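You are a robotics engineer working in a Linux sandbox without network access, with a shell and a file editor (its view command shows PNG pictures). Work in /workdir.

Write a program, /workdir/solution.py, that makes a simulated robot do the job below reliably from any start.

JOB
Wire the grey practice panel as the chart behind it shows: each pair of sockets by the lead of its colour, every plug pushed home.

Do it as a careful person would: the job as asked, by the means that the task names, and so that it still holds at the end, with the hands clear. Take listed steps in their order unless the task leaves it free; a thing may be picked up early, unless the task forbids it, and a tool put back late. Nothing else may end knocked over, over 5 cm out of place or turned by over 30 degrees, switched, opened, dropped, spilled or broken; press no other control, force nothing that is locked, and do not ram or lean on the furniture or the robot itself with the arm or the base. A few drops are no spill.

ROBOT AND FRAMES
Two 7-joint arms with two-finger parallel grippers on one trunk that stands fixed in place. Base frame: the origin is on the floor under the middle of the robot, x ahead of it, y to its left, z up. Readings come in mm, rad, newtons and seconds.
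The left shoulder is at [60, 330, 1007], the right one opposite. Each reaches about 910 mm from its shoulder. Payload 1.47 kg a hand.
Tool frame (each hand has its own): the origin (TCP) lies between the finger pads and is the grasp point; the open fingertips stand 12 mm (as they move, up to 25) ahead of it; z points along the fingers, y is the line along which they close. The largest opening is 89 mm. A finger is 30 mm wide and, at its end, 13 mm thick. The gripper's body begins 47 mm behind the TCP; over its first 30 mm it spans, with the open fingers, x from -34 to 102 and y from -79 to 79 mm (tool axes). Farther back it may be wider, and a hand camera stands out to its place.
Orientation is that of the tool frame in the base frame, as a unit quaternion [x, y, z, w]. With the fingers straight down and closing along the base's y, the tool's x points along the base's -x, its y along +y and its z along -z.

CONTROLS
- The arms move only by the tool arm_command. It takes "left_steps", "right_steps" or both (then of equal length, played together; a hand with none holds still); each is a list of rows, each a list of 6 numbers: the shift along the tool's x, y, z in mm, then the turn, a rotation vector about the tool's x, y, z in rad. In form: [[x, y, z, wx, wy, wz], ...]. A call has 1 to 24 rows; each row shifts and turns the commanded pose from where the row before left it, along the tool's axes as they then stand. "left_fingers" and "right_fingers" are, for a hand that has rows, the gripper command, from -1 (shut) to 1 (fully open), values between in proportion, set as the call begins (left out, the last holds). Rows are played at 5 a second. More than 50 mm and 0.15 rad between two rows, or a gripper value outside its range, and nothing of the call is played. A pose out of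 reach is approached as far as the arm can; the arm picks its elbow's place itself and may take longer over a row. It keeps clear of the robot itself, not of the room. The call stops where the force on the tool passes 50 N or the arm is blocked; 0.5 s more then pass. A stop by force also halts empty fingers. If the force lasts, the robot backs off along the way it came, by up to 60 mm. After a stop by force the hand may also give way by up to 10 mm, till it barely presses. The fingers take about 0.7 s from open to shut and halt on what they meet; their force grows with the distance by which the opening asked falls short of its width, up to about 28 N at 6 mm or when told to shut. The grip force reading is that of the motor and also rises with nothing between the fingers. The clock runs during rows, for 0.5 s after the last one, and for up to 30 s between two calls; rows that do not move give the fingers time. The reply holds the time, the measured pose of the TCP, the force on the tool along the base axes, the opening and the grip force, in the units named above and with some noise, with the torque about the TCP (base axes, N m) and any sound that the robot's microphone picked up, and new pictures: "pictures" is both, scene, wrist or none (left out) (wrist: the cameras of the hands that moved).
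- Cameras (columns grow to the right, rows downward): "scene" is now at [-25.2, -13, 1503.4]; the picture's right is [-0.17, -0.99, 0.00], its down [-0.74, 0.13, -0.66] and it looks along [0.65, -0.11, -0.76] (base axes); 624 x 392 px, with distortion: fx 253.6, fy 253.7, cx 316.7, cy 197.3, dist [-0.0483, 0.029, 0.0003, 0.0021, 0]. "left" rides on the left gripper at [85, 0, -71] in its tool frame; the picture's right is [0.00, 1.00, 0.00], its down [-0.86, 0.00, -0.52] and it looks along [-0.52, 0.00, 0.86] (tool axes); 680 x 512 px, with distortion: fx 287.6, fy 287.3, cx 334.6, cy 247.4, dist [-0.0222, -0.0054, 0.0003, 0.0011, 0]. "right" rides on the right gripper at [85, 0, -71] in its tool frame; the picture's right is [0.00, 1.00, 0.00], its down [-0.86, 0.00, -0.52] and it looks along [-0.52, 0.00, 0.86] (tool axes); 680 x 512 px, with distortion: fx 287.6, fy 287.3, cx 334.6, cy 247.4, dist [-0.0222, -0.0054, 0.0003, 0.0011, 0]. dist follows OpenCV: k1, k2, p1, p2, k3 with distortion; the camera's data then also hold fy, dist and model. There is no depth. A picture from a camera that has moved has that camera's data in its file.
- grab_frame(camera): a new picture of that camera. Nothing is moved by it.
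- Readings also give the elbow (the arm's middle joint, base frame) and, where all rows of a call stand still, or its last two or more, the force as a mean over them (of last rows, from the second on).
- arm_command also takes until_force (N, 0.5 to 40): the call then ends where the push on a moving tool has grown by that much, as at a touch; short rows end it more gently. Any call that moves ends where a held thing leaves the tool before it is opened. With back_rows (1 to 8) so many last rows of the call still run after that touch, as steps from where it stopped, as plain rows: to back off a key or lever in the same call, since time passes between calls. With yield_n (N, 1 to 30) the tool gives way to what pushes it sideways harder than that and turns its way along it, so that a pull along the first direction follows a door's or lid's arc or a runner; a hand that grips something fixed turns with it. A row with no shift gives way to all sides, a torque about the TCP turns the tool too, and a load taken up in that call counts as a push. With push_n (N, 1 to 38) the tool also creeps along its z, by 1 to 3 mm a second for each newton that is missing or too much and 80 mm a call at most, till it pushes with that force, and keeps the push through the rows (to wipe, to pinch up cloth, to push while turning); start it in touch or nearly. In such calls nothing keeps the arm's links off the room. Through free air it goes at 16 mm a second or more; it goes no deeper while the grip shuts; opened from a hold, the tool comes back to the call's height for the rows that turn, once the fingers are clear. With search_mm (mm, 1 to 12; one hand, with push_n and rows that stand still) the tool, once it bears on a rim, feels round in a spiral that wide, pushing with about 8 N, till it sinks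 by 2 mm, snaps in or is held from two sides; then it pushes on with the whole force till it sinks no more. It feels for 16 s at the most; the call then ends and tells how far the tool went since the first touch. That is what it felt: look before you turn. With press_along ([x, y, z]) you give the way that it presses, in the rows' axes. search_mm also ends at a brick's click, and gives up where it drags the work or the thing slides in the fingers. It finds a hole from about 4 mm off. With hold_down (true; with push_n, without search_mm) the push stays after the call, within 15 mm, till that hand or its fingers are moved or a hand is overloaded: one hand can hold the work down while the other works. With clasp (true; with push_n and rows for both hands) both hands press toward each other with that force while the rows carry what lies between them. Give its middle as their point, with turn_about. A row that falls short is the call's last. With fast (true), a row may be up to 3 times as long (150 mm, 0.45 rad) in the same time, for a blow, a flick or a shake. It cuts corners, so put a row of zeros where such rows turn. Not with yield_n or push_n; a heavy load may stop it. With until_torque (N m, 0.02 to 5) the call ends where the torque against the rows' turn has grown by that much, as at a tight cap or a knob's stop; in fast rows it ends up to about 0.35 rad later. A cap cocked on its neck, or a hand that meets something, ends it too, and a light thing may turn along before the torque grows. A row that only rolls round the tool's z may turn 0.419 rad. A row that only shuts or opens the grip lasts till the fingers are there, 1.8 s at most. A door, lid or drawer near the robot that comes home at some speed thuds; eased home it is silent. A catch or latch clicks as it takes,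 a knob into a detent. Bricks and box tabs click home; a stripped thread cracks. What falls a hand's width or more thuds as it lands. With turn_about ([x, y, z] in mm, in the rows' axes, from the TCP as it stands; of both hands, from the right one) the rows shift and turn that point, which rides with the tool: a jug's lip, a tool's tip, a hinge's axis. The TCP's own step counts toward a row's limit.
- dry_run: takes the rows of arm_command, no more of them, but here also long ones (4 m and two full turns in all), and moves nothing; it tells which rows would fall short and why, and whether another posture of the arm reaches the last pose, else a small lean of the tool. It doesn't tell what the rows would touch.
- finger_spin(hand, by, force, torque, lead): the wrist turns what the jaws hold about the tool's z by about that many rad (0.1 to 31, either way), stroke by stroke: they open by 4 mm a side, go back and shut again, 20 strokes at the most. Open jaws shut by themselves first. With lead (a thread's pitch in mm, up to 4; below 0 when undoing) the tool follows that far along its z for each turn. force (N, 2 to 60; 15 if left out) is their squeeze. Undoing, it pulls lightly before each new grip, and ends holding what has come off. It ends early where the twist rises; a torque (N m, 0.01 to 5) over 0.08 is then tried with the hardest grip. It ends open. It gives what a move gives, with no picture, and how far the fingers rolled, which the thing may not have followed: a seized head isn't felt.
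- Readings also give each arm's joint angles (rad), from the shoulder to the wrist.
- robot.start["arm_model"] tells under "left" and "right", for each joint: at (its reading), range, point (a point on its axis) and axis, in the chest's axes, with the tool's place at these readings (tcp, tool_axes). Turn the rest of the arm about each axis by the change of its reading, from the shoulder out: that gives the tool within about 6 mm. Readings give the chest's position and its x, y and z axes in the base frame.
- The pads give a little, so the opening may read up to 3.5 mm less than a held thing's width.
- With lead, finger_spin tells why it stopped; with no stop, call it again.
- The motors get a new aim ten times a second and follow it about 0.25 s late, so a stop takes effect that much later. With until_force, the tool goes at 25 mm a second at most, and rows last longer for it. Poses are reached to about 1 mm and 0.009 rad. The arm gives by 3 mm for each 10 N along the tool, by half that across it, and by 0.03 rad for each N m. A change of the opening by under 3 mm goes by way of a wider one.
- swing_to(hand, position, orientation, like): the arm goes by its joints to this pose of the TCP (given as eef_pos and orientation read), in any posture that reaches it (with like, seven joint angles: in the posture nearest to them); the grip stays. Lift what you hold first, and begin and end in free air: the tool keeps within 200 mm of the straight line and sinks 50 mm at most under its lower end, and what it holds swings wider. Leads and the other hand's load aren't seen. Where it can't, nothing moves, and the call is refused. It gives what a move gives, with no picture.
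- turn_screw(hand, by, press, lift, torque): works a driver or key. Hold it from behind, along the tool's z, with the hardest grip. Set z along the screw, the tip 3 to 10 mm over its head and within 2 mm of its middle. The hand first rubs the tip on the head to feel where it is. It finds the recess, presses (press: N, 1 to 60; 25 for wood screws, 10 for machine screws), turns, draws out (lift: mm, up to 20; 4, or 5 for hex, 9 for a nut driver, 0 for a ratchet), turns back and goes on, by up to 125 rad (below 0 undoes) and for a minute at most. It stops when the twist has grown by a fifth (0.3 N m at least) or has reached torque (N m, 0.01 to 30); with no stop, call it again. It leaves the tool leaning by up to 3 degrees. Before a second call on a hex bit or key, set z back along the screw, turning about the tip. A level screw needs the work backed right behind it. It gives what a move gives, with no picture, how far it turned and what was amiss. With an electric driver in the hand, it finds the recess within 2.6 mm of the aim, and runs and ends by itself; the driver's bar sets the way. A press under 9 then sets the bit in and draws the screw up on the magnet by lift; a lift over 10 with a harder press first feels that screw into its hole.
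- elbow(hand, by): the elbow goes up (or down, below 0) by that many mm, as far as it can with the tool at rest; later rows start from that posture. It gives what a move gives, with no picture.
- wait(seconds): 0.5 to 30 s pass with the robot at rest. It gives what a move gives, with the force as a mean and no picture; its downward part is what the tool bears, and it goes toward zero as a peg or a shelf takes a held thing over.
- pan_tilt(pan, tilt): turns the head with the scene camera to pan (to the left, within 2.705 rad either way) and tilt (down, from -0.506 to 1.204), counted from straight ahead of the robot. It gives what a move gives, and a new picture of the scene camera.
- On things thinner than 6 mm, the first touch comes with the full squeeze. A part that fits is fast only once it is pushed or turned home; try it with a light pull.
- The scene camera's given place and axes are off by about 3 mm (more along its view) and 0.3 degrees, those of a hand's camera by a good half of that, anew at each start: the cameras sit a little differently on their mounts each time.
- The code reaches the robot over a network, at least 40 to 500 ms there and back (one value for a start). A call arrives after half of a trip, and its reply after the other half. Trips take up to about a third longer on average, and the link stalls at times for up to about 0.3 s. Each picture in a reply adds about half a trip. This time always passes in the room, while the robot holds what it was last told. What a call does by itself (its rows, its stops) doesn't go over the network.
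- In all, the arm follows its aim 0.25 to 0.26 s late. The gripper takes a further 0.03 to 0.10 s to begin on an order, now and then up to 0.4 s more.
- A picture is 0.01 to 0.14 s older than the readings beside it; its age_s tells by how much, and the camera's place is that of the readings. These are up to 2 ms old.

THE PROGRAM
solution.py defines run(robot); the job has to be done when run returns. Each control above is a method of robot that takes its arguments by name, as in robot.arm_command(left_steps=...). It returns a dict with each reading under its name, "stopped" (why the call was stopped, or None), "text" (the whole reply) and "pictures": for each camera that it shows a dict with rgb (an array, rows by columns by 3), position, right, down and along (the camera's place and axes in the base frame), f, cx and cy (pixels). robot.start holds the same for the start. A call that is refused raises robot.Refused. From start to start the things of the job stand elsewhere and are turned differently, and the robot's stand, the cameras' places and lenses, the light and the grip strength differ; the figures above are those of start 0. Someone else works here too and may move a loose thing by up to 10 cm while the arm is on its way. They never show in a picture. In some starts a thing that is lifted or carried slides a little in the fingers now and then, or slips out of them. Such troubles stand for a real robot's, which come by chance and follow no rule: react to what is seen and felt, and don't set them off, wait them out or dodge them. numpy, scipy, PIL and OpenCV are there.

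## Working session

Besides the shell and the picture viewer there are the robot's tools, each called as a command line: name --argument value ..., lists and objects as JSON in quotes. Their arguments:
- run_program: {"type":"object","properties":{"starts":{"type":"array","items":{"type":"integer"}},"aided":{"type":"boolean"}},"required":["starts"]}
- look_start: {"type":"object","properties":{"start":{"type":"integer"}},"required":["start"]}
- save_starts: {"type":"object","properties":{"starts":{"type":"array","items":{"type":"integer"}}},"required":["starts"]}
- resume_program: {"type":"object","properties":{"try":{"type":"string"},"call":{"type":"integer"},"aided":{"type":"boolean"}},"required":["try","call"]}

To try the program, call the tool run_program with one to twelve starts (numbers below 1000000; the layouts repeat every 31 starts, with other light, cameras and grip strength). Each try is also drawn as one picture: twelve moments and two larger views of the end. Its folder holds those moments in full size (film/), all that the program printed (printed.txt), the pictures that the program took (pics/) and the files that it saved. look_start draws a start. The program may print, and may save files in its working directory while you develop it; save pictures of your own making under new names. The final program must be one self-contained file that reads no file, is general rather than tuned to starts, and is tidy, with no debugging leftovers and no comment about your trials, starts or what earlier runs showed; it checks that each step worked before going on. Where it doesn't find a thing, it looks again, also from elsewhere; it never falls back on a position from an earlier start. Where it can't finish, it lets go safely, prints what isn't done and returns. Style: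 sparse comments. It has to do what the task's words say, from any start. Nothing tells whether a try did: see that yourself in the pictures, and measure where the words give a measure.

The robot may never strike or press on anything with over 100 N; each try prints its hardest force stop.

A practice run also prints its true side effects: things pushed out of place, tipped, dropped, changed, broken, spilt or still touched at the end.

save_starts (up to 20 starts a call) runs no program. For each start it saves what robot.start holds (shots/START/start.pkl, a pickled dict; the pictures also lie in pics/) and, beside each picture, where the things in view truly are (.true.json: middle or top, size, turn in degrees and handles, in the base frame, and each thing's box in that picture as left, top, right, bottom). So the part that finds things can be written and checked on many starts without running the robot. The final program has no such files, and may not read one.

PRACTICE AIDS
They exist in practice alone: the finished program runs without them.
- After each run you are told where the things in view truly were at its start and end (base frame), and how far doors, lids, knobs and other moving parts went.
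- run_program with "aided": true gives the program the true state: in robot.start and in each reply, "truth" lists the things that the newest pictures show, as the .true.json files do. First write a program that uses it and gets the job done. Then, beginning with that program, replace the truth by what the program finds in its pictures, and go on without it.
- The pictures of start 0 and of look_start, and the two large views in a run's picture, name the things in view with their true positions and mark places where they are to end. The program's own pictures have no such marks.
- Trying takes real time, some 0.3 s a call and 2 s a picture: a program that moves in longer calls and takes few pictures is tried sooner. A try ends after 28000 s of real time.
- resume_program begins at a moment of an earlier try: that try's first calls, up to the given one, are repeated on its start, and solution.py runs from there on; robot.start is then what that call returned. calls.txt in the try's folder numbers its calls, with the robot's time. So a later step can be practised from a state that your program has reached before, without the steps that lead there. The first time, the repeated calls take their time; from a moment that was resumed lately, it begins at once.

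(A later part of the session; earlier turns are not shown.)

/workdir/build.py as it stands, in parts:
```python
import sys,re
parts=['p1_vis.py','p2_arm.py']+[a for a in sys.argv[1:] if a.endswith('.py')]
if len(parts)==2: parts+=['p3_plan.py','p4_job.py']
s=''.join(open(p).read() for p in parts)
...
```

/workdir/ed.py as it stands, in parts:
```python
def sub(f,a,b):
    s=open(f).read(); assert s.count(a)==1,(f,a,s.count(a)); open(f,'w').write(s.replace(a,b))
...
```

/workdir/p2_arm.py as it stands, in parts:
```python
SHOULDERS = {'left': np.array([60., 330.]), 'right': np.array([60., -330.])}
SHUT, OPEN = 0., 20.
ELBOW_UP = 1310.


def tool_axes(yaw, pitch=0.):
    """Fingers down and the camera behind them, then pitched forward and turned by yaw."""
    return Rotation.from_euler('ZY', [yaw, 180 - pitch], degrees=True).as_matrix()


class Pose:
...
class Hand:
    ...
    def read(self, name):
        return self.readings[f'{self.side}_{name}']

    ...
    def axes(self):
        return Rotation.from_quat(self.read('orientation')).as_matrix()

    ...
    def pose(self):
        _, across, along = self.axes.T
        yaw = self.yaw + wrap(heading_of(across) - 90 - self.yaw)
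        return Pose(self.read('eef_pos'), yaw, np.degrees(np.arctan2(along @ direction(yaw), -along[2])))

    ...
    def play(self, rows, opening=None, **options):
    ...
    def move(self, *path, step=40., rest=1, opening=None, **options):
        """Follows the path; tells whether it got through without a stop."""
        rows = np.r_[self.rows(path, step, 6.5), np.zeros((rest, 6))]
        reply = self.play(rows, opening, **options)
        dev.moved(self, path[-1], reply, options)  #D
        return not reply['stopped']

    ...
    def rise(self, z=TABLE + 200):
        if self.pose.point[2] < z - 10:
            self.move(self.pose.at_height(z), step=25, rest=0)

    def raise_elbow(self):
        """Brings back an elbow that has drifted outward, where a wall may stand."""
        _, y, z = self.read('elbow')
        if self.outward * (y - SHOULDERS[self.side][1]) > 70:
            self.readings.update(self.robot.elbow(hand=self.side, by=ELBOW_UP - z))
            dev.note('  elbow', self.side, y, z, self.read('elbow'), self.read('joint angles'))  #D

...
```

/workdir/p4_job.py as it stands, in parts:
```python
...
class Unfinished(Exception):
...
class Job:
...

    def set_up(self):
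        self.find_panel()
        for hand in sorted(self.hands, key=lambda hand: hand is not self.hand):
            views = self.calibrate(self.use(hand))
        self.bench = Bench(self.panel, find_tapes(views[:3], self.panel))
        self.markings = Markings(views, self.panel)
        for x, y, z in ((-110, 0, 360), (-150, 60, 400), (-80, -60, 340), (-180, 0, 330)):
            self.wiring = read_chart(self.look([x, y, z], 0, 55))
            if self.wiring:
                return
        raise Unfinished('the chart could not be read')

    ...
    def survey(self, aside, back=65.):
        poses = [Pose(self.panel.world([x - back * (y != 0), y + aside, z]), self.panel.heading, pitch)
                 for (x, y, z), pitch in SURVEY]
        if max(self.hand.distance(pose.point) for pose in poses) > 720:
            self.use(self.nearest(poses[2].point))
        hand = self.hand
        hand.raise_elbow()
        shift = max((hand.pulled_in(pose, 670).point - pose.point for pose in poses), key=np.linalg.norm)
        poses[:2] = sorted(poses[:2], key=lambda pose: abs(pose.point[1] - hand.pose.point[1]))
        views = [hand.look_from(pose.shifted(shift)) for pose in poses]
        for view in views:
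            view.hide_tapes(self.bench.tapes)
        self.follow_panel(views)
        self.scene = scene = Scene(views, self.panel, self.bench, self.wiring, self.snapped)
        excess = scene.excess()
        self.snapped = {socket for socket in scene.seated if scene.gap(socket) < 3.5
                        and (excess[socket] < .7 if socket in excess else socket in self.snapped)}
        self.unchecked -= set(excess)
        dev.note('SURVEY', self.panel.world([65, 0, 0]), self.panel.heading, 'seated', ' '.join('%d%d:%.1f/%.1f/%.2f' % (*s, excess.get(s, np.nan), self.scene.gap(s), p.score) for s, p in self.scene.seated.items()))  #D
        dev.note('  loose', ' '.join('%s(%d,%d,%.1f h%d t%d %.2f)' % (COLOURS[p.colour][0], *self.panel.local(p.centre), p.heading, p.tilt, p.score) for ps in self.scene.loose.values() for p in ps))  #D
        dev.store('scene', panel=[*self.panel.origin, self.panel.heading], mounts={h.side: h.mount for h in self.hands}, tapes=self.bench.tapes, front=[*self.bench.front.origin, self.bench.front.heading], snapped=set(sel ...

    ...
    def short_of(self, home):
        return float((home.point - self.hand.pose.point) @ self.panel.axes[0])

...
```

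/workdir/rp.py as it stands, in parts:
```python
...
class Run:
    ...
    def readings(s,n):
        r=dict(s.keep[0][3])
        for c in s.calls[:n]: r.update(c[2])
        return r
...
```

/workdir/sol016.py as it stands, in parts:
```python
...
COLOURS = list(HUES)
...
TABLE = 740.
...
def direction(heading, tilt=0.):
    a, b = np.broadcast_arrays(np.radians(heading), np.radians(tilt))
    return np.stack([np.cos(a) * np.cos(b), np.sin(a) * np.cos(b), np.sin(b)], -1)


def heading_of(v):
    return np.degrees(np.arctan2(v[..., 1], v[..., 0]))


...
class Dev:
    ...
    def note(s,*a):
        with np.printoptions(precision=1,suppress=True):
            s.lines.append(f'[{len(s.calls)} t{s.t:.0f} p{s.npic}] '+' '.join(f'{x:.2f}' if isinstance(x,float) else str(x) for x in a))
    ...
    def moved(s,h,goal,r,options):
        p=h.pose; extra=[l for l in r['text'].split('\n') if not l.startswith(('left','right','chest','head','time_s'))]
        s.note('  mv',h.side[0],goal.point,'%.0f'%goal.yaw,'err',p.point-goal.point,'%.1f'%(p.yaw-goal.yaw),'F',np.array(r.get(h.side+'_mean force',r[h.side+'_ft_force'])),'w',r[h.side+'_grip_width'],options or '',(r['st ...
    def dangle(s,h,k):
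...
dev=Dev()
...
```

```bash
cd /workdir && grep -n -e ' push ' -e 'PUSH' -e ' hold ' -e MOVE -e 'SURVEY' runs/016_start34/notes.txt | cut -c1-190 | head -120
```

```text
24:[33 t62 p13] SURVEY [ 656.3 -162.4  740. ] -0.68 seated 
28:[34 t62 p13] MOVE yellow (0, 1) left direct plug 0.50 [-130.7   48.5    6.5] yaw 13 [(-173, 18), (-126, 261), (-136, 90)]
51:[57 t146 p15]   hold [ 0.6 -0.7  0. ] rims 77 [ 0.7 -0.2  0. ]
53:[58 t151 p15]   push 0.11 [22.9 -0.5 -1.2]
59:[67 t170 p18] SURVEY [ 656.1 -162.9  740. ] -0.62 seated 01:-0.0/-0.5/0.61
66:[71 t184 p18] MOVE yellow (1, 4) right direct plug 0.60 [-181.6  216.3    6.5] yaw -275 []
79:[86 t234 p20]   hold [ 0.9 -0.6  0.6] rims 123 [1.1 0.1 0. ]
81:[87 t239 p20]   push 0.14 [22.9 -0.2 -0.4]
88:[97 t258 p23] SURVEY [ 656.5 -163.1  740. ] -0.30 seated 01:0.0/-0.1/0.56 14:0.0/-0.3/0.62
92:[98 t258 p23] MOVE red (0, 0) right direct plug 0.24 [-116.6   95.8    6.5] yaw -7 [(-172, 115), (-127, -43), (-137, 110)]
116:[122 t337 p25]   hold [-0.1 -0.8  0. ] rims 31 [0.6 0.4 0. ]
119:[124 t343 p25]   push 0.30 [22.7 -0.2 -0.7]
125:[133 t363 p28] SURVEY [ 656.3 -162.6  740. ] -0.56 seated 00:-0.4/-0.8/0.84 01:0.1/-1.0/0.64 14:0.1/-1.3/0.65
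129:[134 t363 p28] MOVE red (1, 2) right direct plug 1.38 [-201.2  -12.1    6.5] yaw -87 []
145:[150 t409 p30]   hold [ 1.6 -0.9  0. ] rims 100 [ 0.6 -0.6  0. ]
148:[152 t415 p30]   push -0.82 [23.8  0.1 -1.6]
154:[161 t432 p33] SURVEY [ 656.2 -162.5  740. ] -0.50 seated 00:0.0/-0.9/0.86 12:-0.2/-1.3/0.66 01:-0.1/-0.5/0.66 14:0.5/-0.1/0.67
158:[162 t432 p33] MOVE orange (0, 3) right direct plug 0.01 [-122.4  -55.3    6.5] yaw -5 [(-172, -30), (-126, 148), (-137, -39)]
178:[182 t505 p35]   hold [ 0.9 -0.9  0.6] rims 55 [ 0.6 -0.4  0. ]
183:[186 t513 p35]   push 2.96 [20.   0.1 -0.7]
184:[188 t514 p36]   hold [ 0.9 -1.   3.2] rims 54 [ 0.7 -0.8  0. ]
186:[191 t520 p36]   push 3.79 [0.2 0.1 0.2]
187:[193 t521 p37]   hold [ 0.4 -0.9  2.1] rims 55 [ 1.  -0.6  0. ]
189:[196 t528 p37]   push 2.32 [0.3 0.  0.2]
190:[198 t529 p38]   hold [-1.4 -1.3  0.6] rims 52 [ 0.6 -0.8  0. ]
196:[207 t549 p41] SURVEY [ 656.5 -162.7  740. ] -0.49 seated 00:-0.0/-0.3/0.85 12:-0.4/-2.1/0.69 03:2.0/1.6/0.54 01:0.1/-0.4/0.72 14:0.0/0.2/0.70
198:[207 t549 p41] PUSH AGAIN (0, 3) 0.00 [0. 0. 0.]
207:[215 t567 p41]   push 2.99 [ 0.2  0.  -0.1]
213:[224 t586 p44] SURVEY [ 656.5 -162.8  740. ] -0.45 seated 00:-0.2/-1.2/0.85 12:-0.1/-1.3/0.69 03:2.1/1.0/0.67 01:0.0/-1.3/0.66 14:0.2/-1.8/0.54
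215:[224 t586 p44] PUSH AGAIN (0, 3) 0.00 [0. 0. 0.]
222:[230 t602 p44]   push 3.79 [-0.8  0.4 -0.1]
228:[239 t621 p47] SURVEY [ 656.5 -162.7  740. ] -0.43 seated 00:-0.0/-1.0/0.84 12:-0.0/-1.8/0.64 03:3.5/2.6/0.65 01:0.0/-0.9/0.67 14:0.2/-0.3/0.61
230:[239 t621 p47] PUSH AGAIN (0, 3) 0.00 [0. 0. 0.]
239:[247 t639 p47]   push 1.84 [ 1.5 -0.2  0.1]
245:[256 t658 p50] SURVEY [ 656.6 -162.7  740. ] -0.44 seated 00:-0.0/-1.0/0.85 12:-0.1/-1.0/0.68 03:2.0/1.0/0.61 01:0.0/-0.8/0.71 14:0.2/-0.6/0.61
251:[259 t666 p50] MOVE orange (1, 0) left direct plug 0.31 [-183.2  107.     6.5] yaw 92 []
264:[272 t701 p52]   hold [-0.4 -0.7  0. ] rims 59 [ 0.5 -0.   0. ]
267:[274 t707 p52]   push 0.42 [22.6 -0.6 -0.4]
275:[285 t729 p55] SURVEY [ 656.6 -162.1  740. ] -0.44 seated 00:-0.0/-1.1/0.80 12:-0.1/-1.2/0.73 03:2.1/0.4/0.52 10:0.0/-1.7/0.66 01:0.3/-0.8/0.65 14:0.0/-1.0/0.57
279:[286 t729 p55] MOVE green (0, 2) right direct plug 0.03 [-150.8 -142.6    6.5] yaw 14 [(-173, -166), (-126, 215), (-137, 26)]
301:[308 t814 p57]   hold [-0.4 -0.9  0. ] rims 40 [ 0.5 -1.1  0. ]
304:[310 t820 p57]   push 3.34 [19.7  0.2 -0.3]
305:[312 t821 p58]   hold [-1.1 -1.2  2.5] rims 52 [ 0.3 -0.9  0. ]
307:[315 t828 p58]   push 4.02 [ 0.1 -0.3  0.1]
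308:[317 t830 p59]   hold [-0.9 -1.1  1.3] rims 44 [ 0.2 -0.6  0. ]
310:[320 t836 p59]   push 3.28 [0.3 0.1 0.1]
311:[322 t837 p60]   hold [-2.1 -1.   0. ] rims 50 [ 0.4 -0.9  0. ]
317:[331 t857 p63] SURVEY [ 656.7 -162.7  740. ] -0.50 seated 00:nan/-1.0/0.84 12:-0.7/-0.2/0.66 03:1.6/0.9/0.63 10:-0.1/-1.3/0.69 01:0.0/-0.3/0.58 14:0.1/-1.1/0.70 02:1.9/2.5/0.75
319:[331 t857 p63] PUSH AGAIN (0, 2) 0.76 [-84.   0.   0.]
327:[338 t878 p63]   push 3.71 [ 0.1 -0.6 -0.7]
333:[347 t897 p66] SURVEY [ 656.6 -162.8  740. ] -0.48 seated 00:-0.1/-0.7/0.83 12:-0.2/-1.6/0.67 03:2.3/0.9/0.70 10:-0.0/-0.4/0.62 01:-0.0/-0.2/0.60 14:0.2/-0.9/0.55 02:2.5/1.7/0.71
335:[347 t897 p66] PUSH AGAIN (0, 2) 0.70 [-52.   0.   0.]
342:[353 t916 p66]   push 1.61 [0.2 0.  0.4]
348:[362 t935 p69] SURVEY [ 656.6 -162.8  740. ] -0.52 seated 00:0.0/-0.8/0.83 12:-0.2/-1.9/0.67 03:2.1/0.8/0.62 10:-0.0/-1.4/0.58 01:-0.0/-0.5/0.57 14:0.2/-1.3/0.70 02:2.4/1.6/0.69
350:[362 t935 p69] PUSH AGAIN (0, 2) 0.45 [-44.   0.   0.]
361:[375 t969 p72] SURVEY [ 656.6 -162.8  740. ] -0.47 seated 00:0.1/-0.7/0.78 12:-0.2/-1.0/0.67 03:2.2/1.0/0.64 10:-0.1/-1.3/0.66 01:-0.1/-0.4/0.58 14:0.2/-0.9/0.60 02:2.4/1.7/0.68
365:[376 t969 p72] MOVE green (1, 1) right direct plug 0.58 [-178.4  157.5    6.5] yaw -272 []
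380:[393 t1017 p74]   hold [ 0.6 -0.8  0. ] rims 63 [ 0.5 -0.3  0. ]
384:[396 t1023 p74]   push 14.60 [ 8.4  0.6 -1. ]
386:[399 t1025 p75]   hold [ 0.4 -0.8  0. ] rims 59 [ 0.5 -0.3  0. ]
390:[402 t1031 p75]   push 14.24 [8.8 0.6 1.1]
392:[405 t1034 p76]   hold [ 0.1 -1.2  0. ] rims 61 [ 0.4 -0.7  0. ]
395:[407 t1040 p76]   push 0.50 [22.5  0.3 -2.9]
401:[416 t1057 p79] SURVEY [ 656.7 -163.2  740. ] -0.41 seated 00:0.0/-0.2/0.80 12:-0.1/-1.0/0.73 03:2.0/0.9/0.66 10:-0.4/0.1/0.53 01:0.0/0.5/0.69 14:0.2/-1.5/0.68 02:1.8/1.9/0.53 11:-0.4/-3
405:[417 t1057 p79] MOVE blue (0, 4) right direct plug 0.06 [-68.4 245.5   6.5] yaw -29 [(-155, 279), (-127, 83), (-137, -105)]
426:[438 t1135 p81]   hold [-0.9 -1.3  0.2] rims 23 [-0.4  0.4  0. ]
430:[441 t1142 p81]   push 0.77 [22.2 -0.6 -1. ]
437:[451 t1163 p84] SURVEY [ 656.6 -163.1  740. ] -0.43 seated 00:nan/-0.5/0.79 12:-0.1/-1.7/0.75 03:2.4/0.8/0.67 10:-0.0/-0.7/0.65 01:0.2/0.7/0.60 14:0.2/-0.9/0.68 02:1.9/2.0/0.62 11:-0.4/-
441:[452 t1163 p84] MOVE blue (1, 3) right direct plug 0.55 [-189.4   44.6    6.5] yaw -277 []
456:[469 t1212 p86]   hold [ 1.1 -0.9  0.6] rims 24 [ 0.2 -0.2  0. ]
461:[473 t1220 p86]   push 0.64 [22.4  0.3 -0.6]
467:[482 t1237 p89] SURVEY [ 656.4 -162.8  740. ] -0.46 seated 00:nan/-0.8/0.84 12:-0.5/-1.9/0.65 03:2.2/1.3/0.55 10:-0.0/-0.8/0.68 01:0.0/-0.2/0.56 14:0.2/-0.0/0.73 02:2.4/1.7/0.59 11:-0.1/
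474:[488 t1249 p92] SURVEY [ 656.9 -164.   740. ] -0.42 seated 00:-0.1/-0.4/0.83 12:0.1/-1.0/0.79 03:2.0/0.7/0.68 10:0.1/-1.6/0.60 01:-0.6/0.2/0.62 14:0.5/-1.4/0.70 02:nan/2.0/0.59 11:-0.1/-
481:[494 t1260 p95] SURVEY [ 656.6 -161.3  740. ] -0.45 seated 00:0.2/-0.7/0.81 12:-0.2/-0.9/0.82 03:2.1/0.7/0.55 10:0.0/-1.3/0.74 01:-0.7/-1.2/0.62 14:0.2/0.9/0.60 02:2.1/1.5/0.72 11:0.0/-1
489:[501 t1274 p98] SURVEY [ 656.6 -162.9  740. ] -0.41 seated 00:-0.1/-1.1/0.80 12:-0.1/-1.5/0.66 03:2.5/0.7/0.59 10:0.0/-1.3/0.66 01:0.4/-0.8/0.61 14:0.2/-1.3/0.56 02:2.6/2.0/0.65 11:-0.0/
496:[507 t1286 p101] SURVEY [ 656.5 -164.   740. ] -0.47 seated 00:-0.1/-1.4/0.84 12:-0.2/-1.9/0.75 03:2.2/0.1/0.76 10:0.0/-1.3/0.64 01:-0.4/-1.0/0.68 14:0.3/-2.0/0.48 02:2.6/1.2/0.53 11:-0.
498:[507 t1286 p101] PUSH AGAIN (0, 4) 0.66 [-28.   0.   0.]
507:[515 t1307 p101]   push 1.03 [0.2 0.  0.2]
513:[524 t1326 p104] SURVEY [ 656.7 -162.7  740. ] -0.44 seated 00:-0.0/-0.9/0.79 12:-0.1/-1.6/0.63 03:2.0/2.1/0.65 10:0.0/-2.1/0.62 01:0.2/-1.1/0.63 14:0.3/-0.6/0.59 02:2.4/2.1/0.66 11:-0.1
520:[530 t1336 p107] SURVEY [ 656.3 -161.5  740. ] -0.43 seated 00:0.0/-1.3/0.63 12:-0.3/-1.1/0.82 03:2.1/0.5/0.66 10:0.0/-1.3/0.60 01:-0.7/-0.6/0.65 14:0.1/-1.0/0.60 02:2.4/2.3/0.75 11:0.2/
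528:[537 t1351 p110] SURVEY [ 656.3 -162.6  740. ] -0.46 seated 00:nan/-1.4/0.75 12:nan/-0.3/0.63 03:1.2/2.3/0.54 10:0.0/-1.1/0.65 01:-0.1/0.0/0.60 14:0.3/-1.0/0.66 02:2.0/2.1/0.62 11:-0.1/-
535:[543 t1363 p113] SURVEY [ 657.  -164.1  740. ] -0.44 seated 00:-0.2/-0.8/0.82 12:0.1/-1.4/0.76 03:2.5/0.8/0.64 10:-0.0/1.1/0.65 01:-0.6/0.2/0.71 14:0.4/-1.4/0.57 02:nan/1.8/0.61 11:-0.1/
542:[549 t1375 p116] SURVEY [ 656.3 -161.2  740. ] -0.49 seated 00:0.0/-0.8/0.82 12:-0.2/-1.2/0.80 03:1.9/0.8/0.67 10:0.0/-1.3/0.72 01:-0.7/-1.3/0.62 14:0.0/-0.9/0.61 02:2.1/1.8/0.70 11:0.0/
550:[556 t1389 p119] SURVEY [ 656.4 -162.7  740. ] -0.48 seated 00:-0.1/-1.1/0.81 12:-0.1/-1.6/0.64 03:2.1/1.5/0.65 10:0.0/-1.8/0.63 01:0.1/-1.1/0.67 14:0.2/-1.8/0.58 02:2.6/1.4/0.68 11:-0.0
557:[562 t1400 p122] SURVEY [ 656.6 -163.8  740. ] -0.53 seated 00:-0.1/-1.4/0.84 12:-0.1/-1.8/0.78 03:2.2/0.1/0.77 10:-0.0/-1.7/0.62 01:-0.4/-1.1/0.70 14:0.3/-2.1/0.44 02:2.5/1.1/0.57 11:0.
564:[568 t1412 p125] SURVEY [ 656.4 -161.4  740. ] -0.46 seated 00:0.0/-1.2/0.68 12:-0.2/-2.0/0.74 03:2.3/0.2/0.62 10:0.0/-1.6/0.66 01:-0.8/-1.3/0.65 14:0.1/-2.1/0.55 02:2.5/1.6/0.72 11:0.1/
572:[575 t1426 p128] SURVEY [ 656.4 -162.7  740. ] -0.48 seated 00:nan/-0.4/0.73 12:nan/-0.9/0.67 03:1.1/1.8/0.63 10:0.0/-1.5/0.66 01:-1.2/-0.1/0.55 14:0.4/-1.1/0.64 02:2.1/2.2/0.61 11:-0.1/
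```

```bash
cd /workdir && cat t19.py; python3 t19.py 016 | head -150
```

```text
from rp import *
import re,sys
np.set_printoptions(precision=1,suppress=True,linewidth=220)
rows=[]
for d in sorted(glob.glob(f'runs/{sys.argv[1]}_*')):
    r=Run(d[5:]); L=open(d+'/notes.txt').read().split('\n'); c=r.calls
    for i,l in enumerate(L):
        if 'MOVE' in l: w=l.split('MOVE')[1].split(); col=w[0]; sock=(int(w[1][1]),int(w[2][0])); side=w[3]; first=True
        if '  side' in l: reach=float(l.split('reach')[1])
        if '  hold' in l and 'None' not in l:
            n=int(l[1:].split()[0]); p=int(l.split(']')[0].split('p')[1]); rd=r.readings(n); tcp=np.array(rd[side+'_eef_pos']); R=M.Rotation.from_quat(rd[side+'_orientation']).as_matrix()
            rec=[s for s in r.scenes if s[2]<p][-1][3]; P=M.Panel(*rec['panel']); S=P.socket(sock)
            T=[t for t in c[n-1][2]['truth'] if t['name']==col+' plug']
            if not T: continue
            t=min(T,key=lambda t:np.linalg.norm(np.array(t['centre'])-tcp)); tc=np.array(t['centre'])
            meant=tcp+R@[-M.BACK,0,reach]
            nxt=[s for s in r.scenes if s[2]>p]
            tt=None
            for cc in c[n:nxt[0][1]] if nxt else []:
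                if cc[0]=='grab_frame':
                    for t2 in cc[2]['truth']:
                        if t2['name']==col+' plug' and np.linalg.norm(np.array(t2['centre'])-S+13*P.axes[0])<8: tt=np.array(t2['centre'])
            m=[m for m in L[i+1:] if '  push' in m or 'SURVEY' in m or '  hold' in m][0]
            if 'push' not in m or tt is None: continue
            n2=int(m[1:].split()[0]); sh=float(m.split()[4]); ok=sh<8
            tcp2=np.array(c[n2-1][2][side+'_eef_pos']); tcp1=np.array(r.readings(n2-1)[side+'_eef_pos'])
            vis=np.array(l.split('hold [')[1].split(']')[0].split(),float); rim=np.array(l.split('[')[-1].split(']')[0].split(),float); nr=int(l.split('rims')[1].split()[0])
            row=[ok,*(P.axes@(tc-meant)),*vis,*(P.axes@(tt-S))[1:],*rim[1:],*(P.axes@(tc-tcp+tcp1-tt))[1:],*(P.axes@(tc-tcp+tcp2-tt))[1:],t['tilt']-90,nr,sh]
            if first: rows.append(row)
            if not ok or not first: print(d[14:],p,col[0],sock,side[0],'true',np.array(row[1:4]),'vis',vis,'sock %.1f'%row[7],'rim',nr,rim[:2],'before',np.array(row[11:13]),'after',np.array(row[13:15]),'tilt',t['tilt'],'yaw',round((t['yaw']-P.heading)%180-90),'short',sh)
            first=False
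A=np.array(rows); print(len(A)); np.save('/tmp/t19.npy',A)
for ok in (1,0): print(ok,A[A[:,0]==ok].mean(0),'\n ',A[A[:,0]==ok].std(0))
print('ok |y|',np.sort(np.abs(A[A[:,0]==1,11]))[-10:],'z',np.sort(A[A[:,0]==1,12])[[0,1,2,3,4,-5,-4,-3,-2,-1]])
33 40 g (1, 1) l true [1.1 0.3 0.6] vis [ 1.9 -0.8  0.2] sock 1.3 rim 76 [0.5 0.8] before [0.  1.7] after [-1.5  1.6] tilt 91 yaw 0 short 15.59
33 41 g (1, 1) l true [1.6 0.2 0.1] vis [ 1.4 -0.8  1. ] sock 1.3 rim 75 [0.4 0.9] before [ 0.3 -2. ] after [ 0.5 -0.4] tilt 91 yaw 0 short 0.46
33 46 b (0, 4) l true [ 0.1 -0.1 -0.1] vis [-0.1 -0.8  0.2] sock 2.2 rim 12 [0. 0.] before [-2.4  0. ] after [-1.7 -0.3] tilt 90 yaw 0 short 15.2
33 47 b (0, 4) l true [ 0.3 -0.1 -0.4] vis [-0.6 -0.7  0.2] sock 2.2 rim 13 [0. 0.] before [-2.6 -2.7] after [-2.  -1.5] tilt 91 yaw 0 short 16.2
33 48 b (0, 4) l true [0.4 0.5 0.2] vis [-0.4 -0.7  0.6] sock 2.2 rim 12 [0. 0.] before [-2.4  3.3] after [-2.2  2.8] tilt 91 yaw 1 short 16.37
33 49 b (0, 4) l true [-0.6 -0.1 -0.1] vis [-0.6 -0.7  0.2] sock 2.2 rim 9 [0. 0.] before [-0.5  0.7] after [-0.2  0. ] tilt 91 yaw 1 short 0.85
34 36 o (0, 3) r true [1.8 0.6 0.5] vis [ 0.9 -1.   3.2] sock 0.7 rim 54 [ 0.7 -0.8] before [0.3 0.9] after [0.4 1.1] tilt 91 yaw 0 short 3.79
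34 37 o (0, 3) r true [ 1.4  0.4 -0.4] vis [ 0.4 -0.9  2.1] sock 0.7 rim 55 [ 1.  -0.6] before [0.1 1.1] after [0.1 1.3] tilt 90 yaw 0 short 2.32
34 58 g (0, 2) r true [ 0.2 -0.6 -0.5] vis [-1.1 -1.2  2.5] sock -0.5 rim 52 [ 0.3 -0.9] before [0. 0.] after [-0.3  0.1] tilt 89 yaw -1 short 4.02
34 59 g (0, 2) r true [ 0.3 -0.5 -0.6] vis [-0.9 -1.1  1.3] sock -0.5 rim 44 [ 0.2 -0.6] before [-0.2  2. ] after [-0.1  2.1] tilt 89 yaw 0 short 3.28
34 74 g (1, 1) r true [1.6 0.1 0.6] vis [ 0.6 -0.8  0. ] sock 0.7 rim 63 [ 0.5 -0.3] before [0.  1.2] after [0.3 0.6] tilt 90 yaw -1 short 14.6
34 75 g (1, 1) r true [ 0.6 -0.3  0.5] vis [ 0.4 -0.8  0. ] sock 0.7 rim 59 [ 0.5 -0.3] before [-0.4 -1.1] after [0.2 0.3] tilt 90 yaw -1 short 14.24
34 76 g (1, 1) r true [1.3 0.6 0.5] vis [ 0.1 -1.2  0. ] sock 0.7 rim 61 [ 0.4 -0.7] before [-0.3  4.4] after [0.7 0.9] tilt 90 yaw 0 short 0.5
35 41 o (1, 0) l true [-0.8  0.4  1.4] vis [-0.1 -0.1  3.6] sock 0.3 rim 53 [1.  0.4] before [ 0.3 -0.9] after [ 0.2 -0.8] tilt 93 yaw 0 short 0.99
35 56 b (0, 4) l true [-1.1 -0.1  0.4] vis [-1.1 -0.6  0. ] sock 0.8 rim 12 [0. 0.] before [-0.9  2.2] after [-2.5  3.1] tilt 90 yaw 0 short 15.52
35 57 b (0, 4) l true [-1.3 -0.5 -0.4] vis [-0.9 -0.4  0. ] sock 0.8 rim 7 [0. 0.] before [-1.2 -1.1] after [-1.7 -1.1] tilt 91 yaw 0 short 13.56
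35 58 b (0, 4) l true [-0.9  0.2 -0.2] vis [-1.1 -0.2  0. ] sock 0.8 rim 20 [1.1 0.3] before [-0.5  3.3] after [-2.3  2.9] tilt 91 yaw 0 short 16.32
35 59 b (0, 4) l true [-1.  -0.4  0.5] vis [-2.4  0.2  2.5] sock 0.8 rim 10 [0. 0.] before [ 1.4 -0.1] after [-0.5  0.5] tilt 91 yaw 0 short 0.82
41 59 b (0, 4) l true [2.  0.4 0.5] vis [0.4 1.1 1.7] sock -0.7 rim 16 [-1.5  1. ] before [ 0.8 -0.2] after [ 0.6 -0.5] tilt 91 yaw 0 short 14.84
41 60 b (0, 4) l true [ 1.8  0.6 -0.2] vis [0.9 1.4 1. ] sock -0.7 rim 16 [-1.  1.] before [ 1.1 -3. ] after [ 0.8 -1. ] tilt 91 yaw 1 short 14.41
41 61 b (0, 4) l true [ 1.9 -0.2 -0.2] vis [0.9 1.2 1. ] sock -0.7 rim 19 [-0.6  1. ] before [0.5 2.3] after [-0.1 -0.1] tilt 91 yaw 0 short 0.79
43 55 g (0, 2) r true [-0.2 -0.5 -0.6] vis [ 0.1  0.3 -0.1] sock -1.5 rim 15 [0. 0.] before [1.4 0. ] after [-0.  -0.6] tilt 90 yaw 0 short 13.9
43 56 g (0, 2) r true [-0.5 -0.3 -0.5] vis [-0.1  0.5 -0.1] sock -1.5 rim 12 [0. 0.] before [ 1.6 -2.1] after [ 0.7 -1.5] tilt 90 yaw 0 short 15.74
43 57 g (0, 2) r true [-0.7 -0.1  0.1] vis [ 0.4  0.7 -0.5] sock -1.5 rim 14 [0. 0.] before [1.4 4.7] after [2.7 3.2] tilt 90 yaw 0 short 15.4
43 58 g (0, 2) r true [-0.6 -0.4 -0. ] vis [-0.1  0.5  0.2] sock -1.5 rim 16 [ 0.7 -0.7] before [1.9 0. ] after [ 3.3 -1.2] tilt 90 yaw 0 short 16.9
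43 59 g (0, 2) r true [-0.7 -0.3 -0.3] vis [-0.1  0.5 -0.5] sock -1.5 rim 9 [0. 0.] before [-1.5  1.3] after [-0.5  0. ] tilt 90 yaw 0 short 0.26
45 41 r (1, 2) l true [0.4 0.6 1.4] vis [ 0.1 -1.1  4.3] sock 0.4 rim 103 [ 0.5 -0.4] before [ 0.8 -0.8] after [ 1.1 -0.7] tilt 93 yaw 1 short 1.86
45 47 g (0, 2) r true [1.1 0.  0.3] vis [-0.1 -2.   2.1] sock 0.5 rim 43 [-0.3 -1.4] before [-0.  -0.3] after [ 0.2 -0.1] tilt 90 yaw 0 short 0.5
49 55 g (0, 2) r true [ 0.7 -0.2  0.3] vis [ 0.9  0.5 -0.1] sock -1.2 rim 8 [0. 0.] before [0.8 1.4] after [0.9 0.4] tilt 90 yaw 0 short 13.97
49 56 g (0, 2) r true [ 1.4  0.2 -0.6] vis [ 0.9  0.8 -0.5] sock -1.2 rim 4 [0. 0.] before [ 1.4 -1.5] after [ 2. -1.] tilt 91 yaw 0 short 14.9
49 57 g (0, 2) r true [ 1.4  0.  -0.2] vis [0.9 0.4 0. ] sock -1.2 rim 22 [ 1.1 -1.3] before [0.  2.9] after [1.7 2.4] tilt 90 yaw 0 short 16.6
49 58 g (0, 2) r true [ 1.1  0.2 -0. ] vis [1.1 0.5 0. ] sock -1.2 rim 5 [0. 0.] before [3.7 1.4] after [5.3 0.6] tilt 91 yaw 0 short 15.6
49 59 g (0, 2) r true [ 1.2  0.5 -0.1] vis [ 1.1  0.6 -0.5] sock -1.2 rim 5 [0. 0.] before [-1.   2.2] after [ 0.6 -0.1] tilt 91 yaw 0 short -0.44
50 60 g (0, 2) l true [-1.2  0.1  0.1] vis [-1.1  0.4  1.3] sock -0.7 rim 45 [ 0.4 -0.5] before [ 0.1 -1.3] after [ 0.6 -1.3] tilt 92 yaw 0 short 1.16
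115
1 [ 1.   0.  -0.1  0.1 -0.1  0.   0.1 -0.1  0.  -0.   0.   0.1  1.  -0.1  0.1  0.4 60.9  0.4] 
  [ 0.   1.1  0.3  0.4  1.1  0.9  0.4  1.   0.   0.7  0.   0.8  0.5  0.5  0.4  0.7 40.   0.9]
0 [ 0.   0.6 -0.   0.2  0.4 -0.2  0.3  0.2  0.   0.2  0.  -0.   0.9 -0.6  0.6  0.3 28.9 14.8] 
  [ 0.   1.   0.3  0.4  0.9  0.7  0.6  1.3  0.   0.4  0.   1.2  0.9  1.2  1.2  0.5 26.   0.6]
ok |y| [1.2 1.2 1.3 1.3 1.3 1.4 1.6 1.7 2.1 2.4] z [-1.1 -0.6  0.   0.   0.   1.9  2.   2.   2.1  2.1]
```

```bash
cd /workdir && mkdir -p old016 && cp p?_*.py old016/ && python3 - <<'E'
from ed import *
sub('p2_arm.py',"ELBOW_UP = 1310.\n","POSTURE = [-.18, -.71, 0, 2.47, 0, 1.39, -2.28]     # parked: elbow up, wrist clear of its stop\n")
s=open('p2_arm.py').read()
i=s.index('    def raise_elbow')
s=s[:i]+'''    def awkward(self):
        """Whether the shoulder has wound up or the elbow has swung outward, where a wall may stand."""
        shoulder = SHOULDERS[self.side]
        outward = direction(heading_of(self.pose.point[:2] - shoulder) + 90 * self.outward)[:2]
        return abs(self.read('joint angles')[0]) > 1.9 or (self.read('elbow')[:2] - shoulder) @ outward > 200

    def park(self):
        home = Pose([330, 380 * self.outward, TABLE + 290], 60 * self.outward)
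        if np.abs(np.subtract(self.read('joint angles'), POSTURE)).max() < .2:
            return
        self.rise(TABLE + 250)
        orientation = Rotation.from_matrix(tool_axes(home.yaw)).as_quat()
        try:
            self.readings.update(self.robot.swing_to(hand=self.side, position=home.point.tolist(),
                                                     orientation=orientation.tolist(), like=POSTURE))
            self.yaw = home.yaw
            dev.note('  swung', self.side, self.pose.point, self.read('joint angles'), self.readings['stopped'], self.readings['text'][-200:].replace('\\n', '|'))  #D
        except self.robot.Refused:
            import traceback; dev.note('REFUSED', traceback.format_exc()[-200:])  #D
            self.move(home, rest=0)
'''
open('p2_arm.py','w').write(s)
sub('p4_job.py',"        hand.raise_elbow()\n","        if hand.awkward():\n            hand.park()\n")
sub('p4_job.py',"    def set_up(self):\n","    def set_up(self):\n        for hand in self.hands:\n            hand.park()\n")
E
cat > x_force.py <<'E'

class Job(Job):
    def queue(self):
        todo=[k for k in (COLOURS.index('orange'),COLOURS.index('green'),COLOURS.index('blue')) if self.wiring[k][0] not in self.scene.seated]
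        if not todo: raise Unfinished('experiment over')
        return todo
    def push(self, socket, line, home):
        hand, ahead = self.hand, self.panel.axes[0]
        def F(r): return np.array(r.get(hand.side+'_mean force', r[hand.side+'_ft_force']))
        f0=F(hand.play(np.zeros((4,6))))
        step=hand.axes.T@ahead
        for n in range(45):
            d=2 if n<4 else .8
            r=hand.play([[*(step*d),0,0,0]]+[[0]*6]*3)
            f=self.panel.axes@(F(r)-f0)
            dev.note('  prof',socket,'%.1f'%self.short_of(home),f,'snap' in r['text'],r['stopped'])
            if 'snap' in r['text']:
                self.snapped.add(socket); return True
            if -f[0]>27 or (-f[0]>12 and self.short_of(home)>12): break
        return False
E
python3 build.py p3_plan.py p4_job.py x_force.py
```

```text
1600 lines
```

run_program --starts '[34,31]' --aided true

```text
start 34: the program ran to its end; ended at 603 s after 254 calls; force stops 0; side effects: none; picture: runs/018_start34/film.png
truly, at the start (base frame, mm): blue lead middle [439.0, 113.0, 743.0]; blue plug middle [533.0, 80.0, 746.0], turned -120.0 degrees; blue plug middle [516.0, 49.0, 746.0], turned -120.0 degrees; red lead middle [388.0, -37.0, 743.0]; red plug middle [489.0, -32.0, 746.0], turned -97.0 degrees; red plug middle [484.0, -66.0, 746.0], turned -97.0 degrees; yellow lead middle [374.0, -152.0, 744.0]; yellow plug middle [470.0, -110.0, 746.0], turned -77.0 degrees; yellow plug middle [468.0, -145.0, 746.0], turned -70.0 degrees; orange lead middle [379.0, -201.0, 744.0]; orange plug middle [473.0, -190.0, 746.0], turned -94.0 degrees; orange plug middle [482.0, -215.0, 746.0], turned -90.0 degrees; green lead middle [349.0, -308.0, 743.0]; green plug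 middle [440.0, -266.0, 746.0], turned -75.0 degrees; green plug middle [449.0, -300.0, 746.0], turned -75.0 degrees; brass spacer middle [378.0, 215.0, 749.0], turned -90.0 degrees
truly, at the end (base frame, mm): blue lead middle [432.0, -265.0, 750.0]; blue plug middle [390.0, -141.0, 747.0], turned -30.0 degrees; blue plug middle [578.0, -294.0, 770.0], turned -91.0 degrees; red lead middle [388.0, -37.0, 743.0]; red plug middle [489.0, -32.0, 746.0], turned -97.0 degrees; red plug middle [485.0, -66.0, 746.0], turned -97.0 degrees; yellow lead middle [406.0, -204.0, 743.0]; yellow plug middle [463.0, -120.0, 747.0], turned -43.0 degrees; yellow plug middle [481.0, -142.0, 747.0], turned -41.0 degrees; orange lead middle [445.0, -208.0, 761.0]; orange plug middle [578.0, -228.0, 770.0], turned -90.0 degrees; orange plug middle [409.0, -92.0, 747.0], turned -178.0 degrees; green lead middle [442.0, -118.0, 752.0]; green plug middle [411.0, 22.0, 747.0], turned -7.0 degrees; green plug middle [579.0, -162.0, 770.0], turned -91.0 degrees; camera foot middle [418.0, 385.0, 773.0], turned -90.0 degrees
Stopped: experiment over. Not done: red in lower socket 1, red in upper socket 3, orange in upper socket 1, yellow in lower socket 2, yellow in upper socket 5, green in upper socket 2, blue in upper socket 4.

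start 31: the program ran to its end; ended at 638 s after 304 calls; force stops 0; side effects: none; picture: runs/018_start31/film.png
truly, at the start (base frame, mm): blue lead middle [466.0, 16.0, 744.0]; blue plug middle [545.0, 76.0, 746.0], turned -64.0 degrees; blue plug middle [562.0, 45.0, 747.0], turned -62.0 degrees; red lead middle [470.0, -9.0, 744.0]; red plug middle [567.0, -32.0, 746.0], turned -112.0 degrees; red plug middle [555.0, -63.0, 746.0], turned -112.0 degrees; yellow lead middle [459.0, -153.0, 743.0]; yellow plug middle [551.0, -116.0, 746.0], turned -78.0 degrees; yellow plug middle [559.0, -150.0, 746.0], turned -78.0 degrees; orange lead middle [462.0, -224.0, 743.0]; orange plug middle [556.0, -189.0, 746.0], turned -80.0 degrees; orange plug middle [562.0, -224.0, 746.0], turned -80.0 degrees; green lead middle [455.0, -329.0, 743.0]; green plug middle [552.0, -305.0, 746.0], turned -87.0 degrees; green plug middle [554.0, -340.0, 746.0], turned -87.0 degrees; track bed middle [478.0, -555.0, 779.0], turned -90.0 degrees
truly, at the end (base frame, mm): blue lead middle [493.0, -273.0, 755.0]; blue plug middle [635.0, -286.0, 770.0], turned 91.0 degrees; blue plug middle [442.0, -150.0, 747.0], turned 178.0 degrees; red lead middle [467.0, -20.0, 743.0]; red plug middle [562.0, -52.0, 747.0], turned -115.0 degrees; red plug middle [553.0, -65.0, 747.0], turned -104.0 degrees; yellow lead middle [459.0, -153.0, 743.0]; yellow plug middle [551.0, -116.0, 747.0], turned -78.0 degrees; yellow plug middle [559.0, -150.0, 747.0], turned -78.0 degrees; orange lead middle [495.0, -187.0, 749.0]; orange plug middle [453.0, -52.0, 747.0], turned -1.0 degrees; orange plug middle [633.0, -220.0, 770.0], turned -88.0 degrees; green lead middle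 [500.0, -196.0, 750.0]; green plug middle [631.0, -154.0, 770.0], turned -88.0 degrees; green plug middle [459.0, -334.0, 747.0], turned 170.0 degrees; camera foot middle [468.0, 385.0, 773.0], turned -90.0 degrees
Stopped: experiment over. Not done: red in lower socket 1, red in upper socket 3, orange in upper socket 1, yellow in lower socket 2, yellow in upper socket 5, green in upper socket 2, blue in upper socket 4.
```

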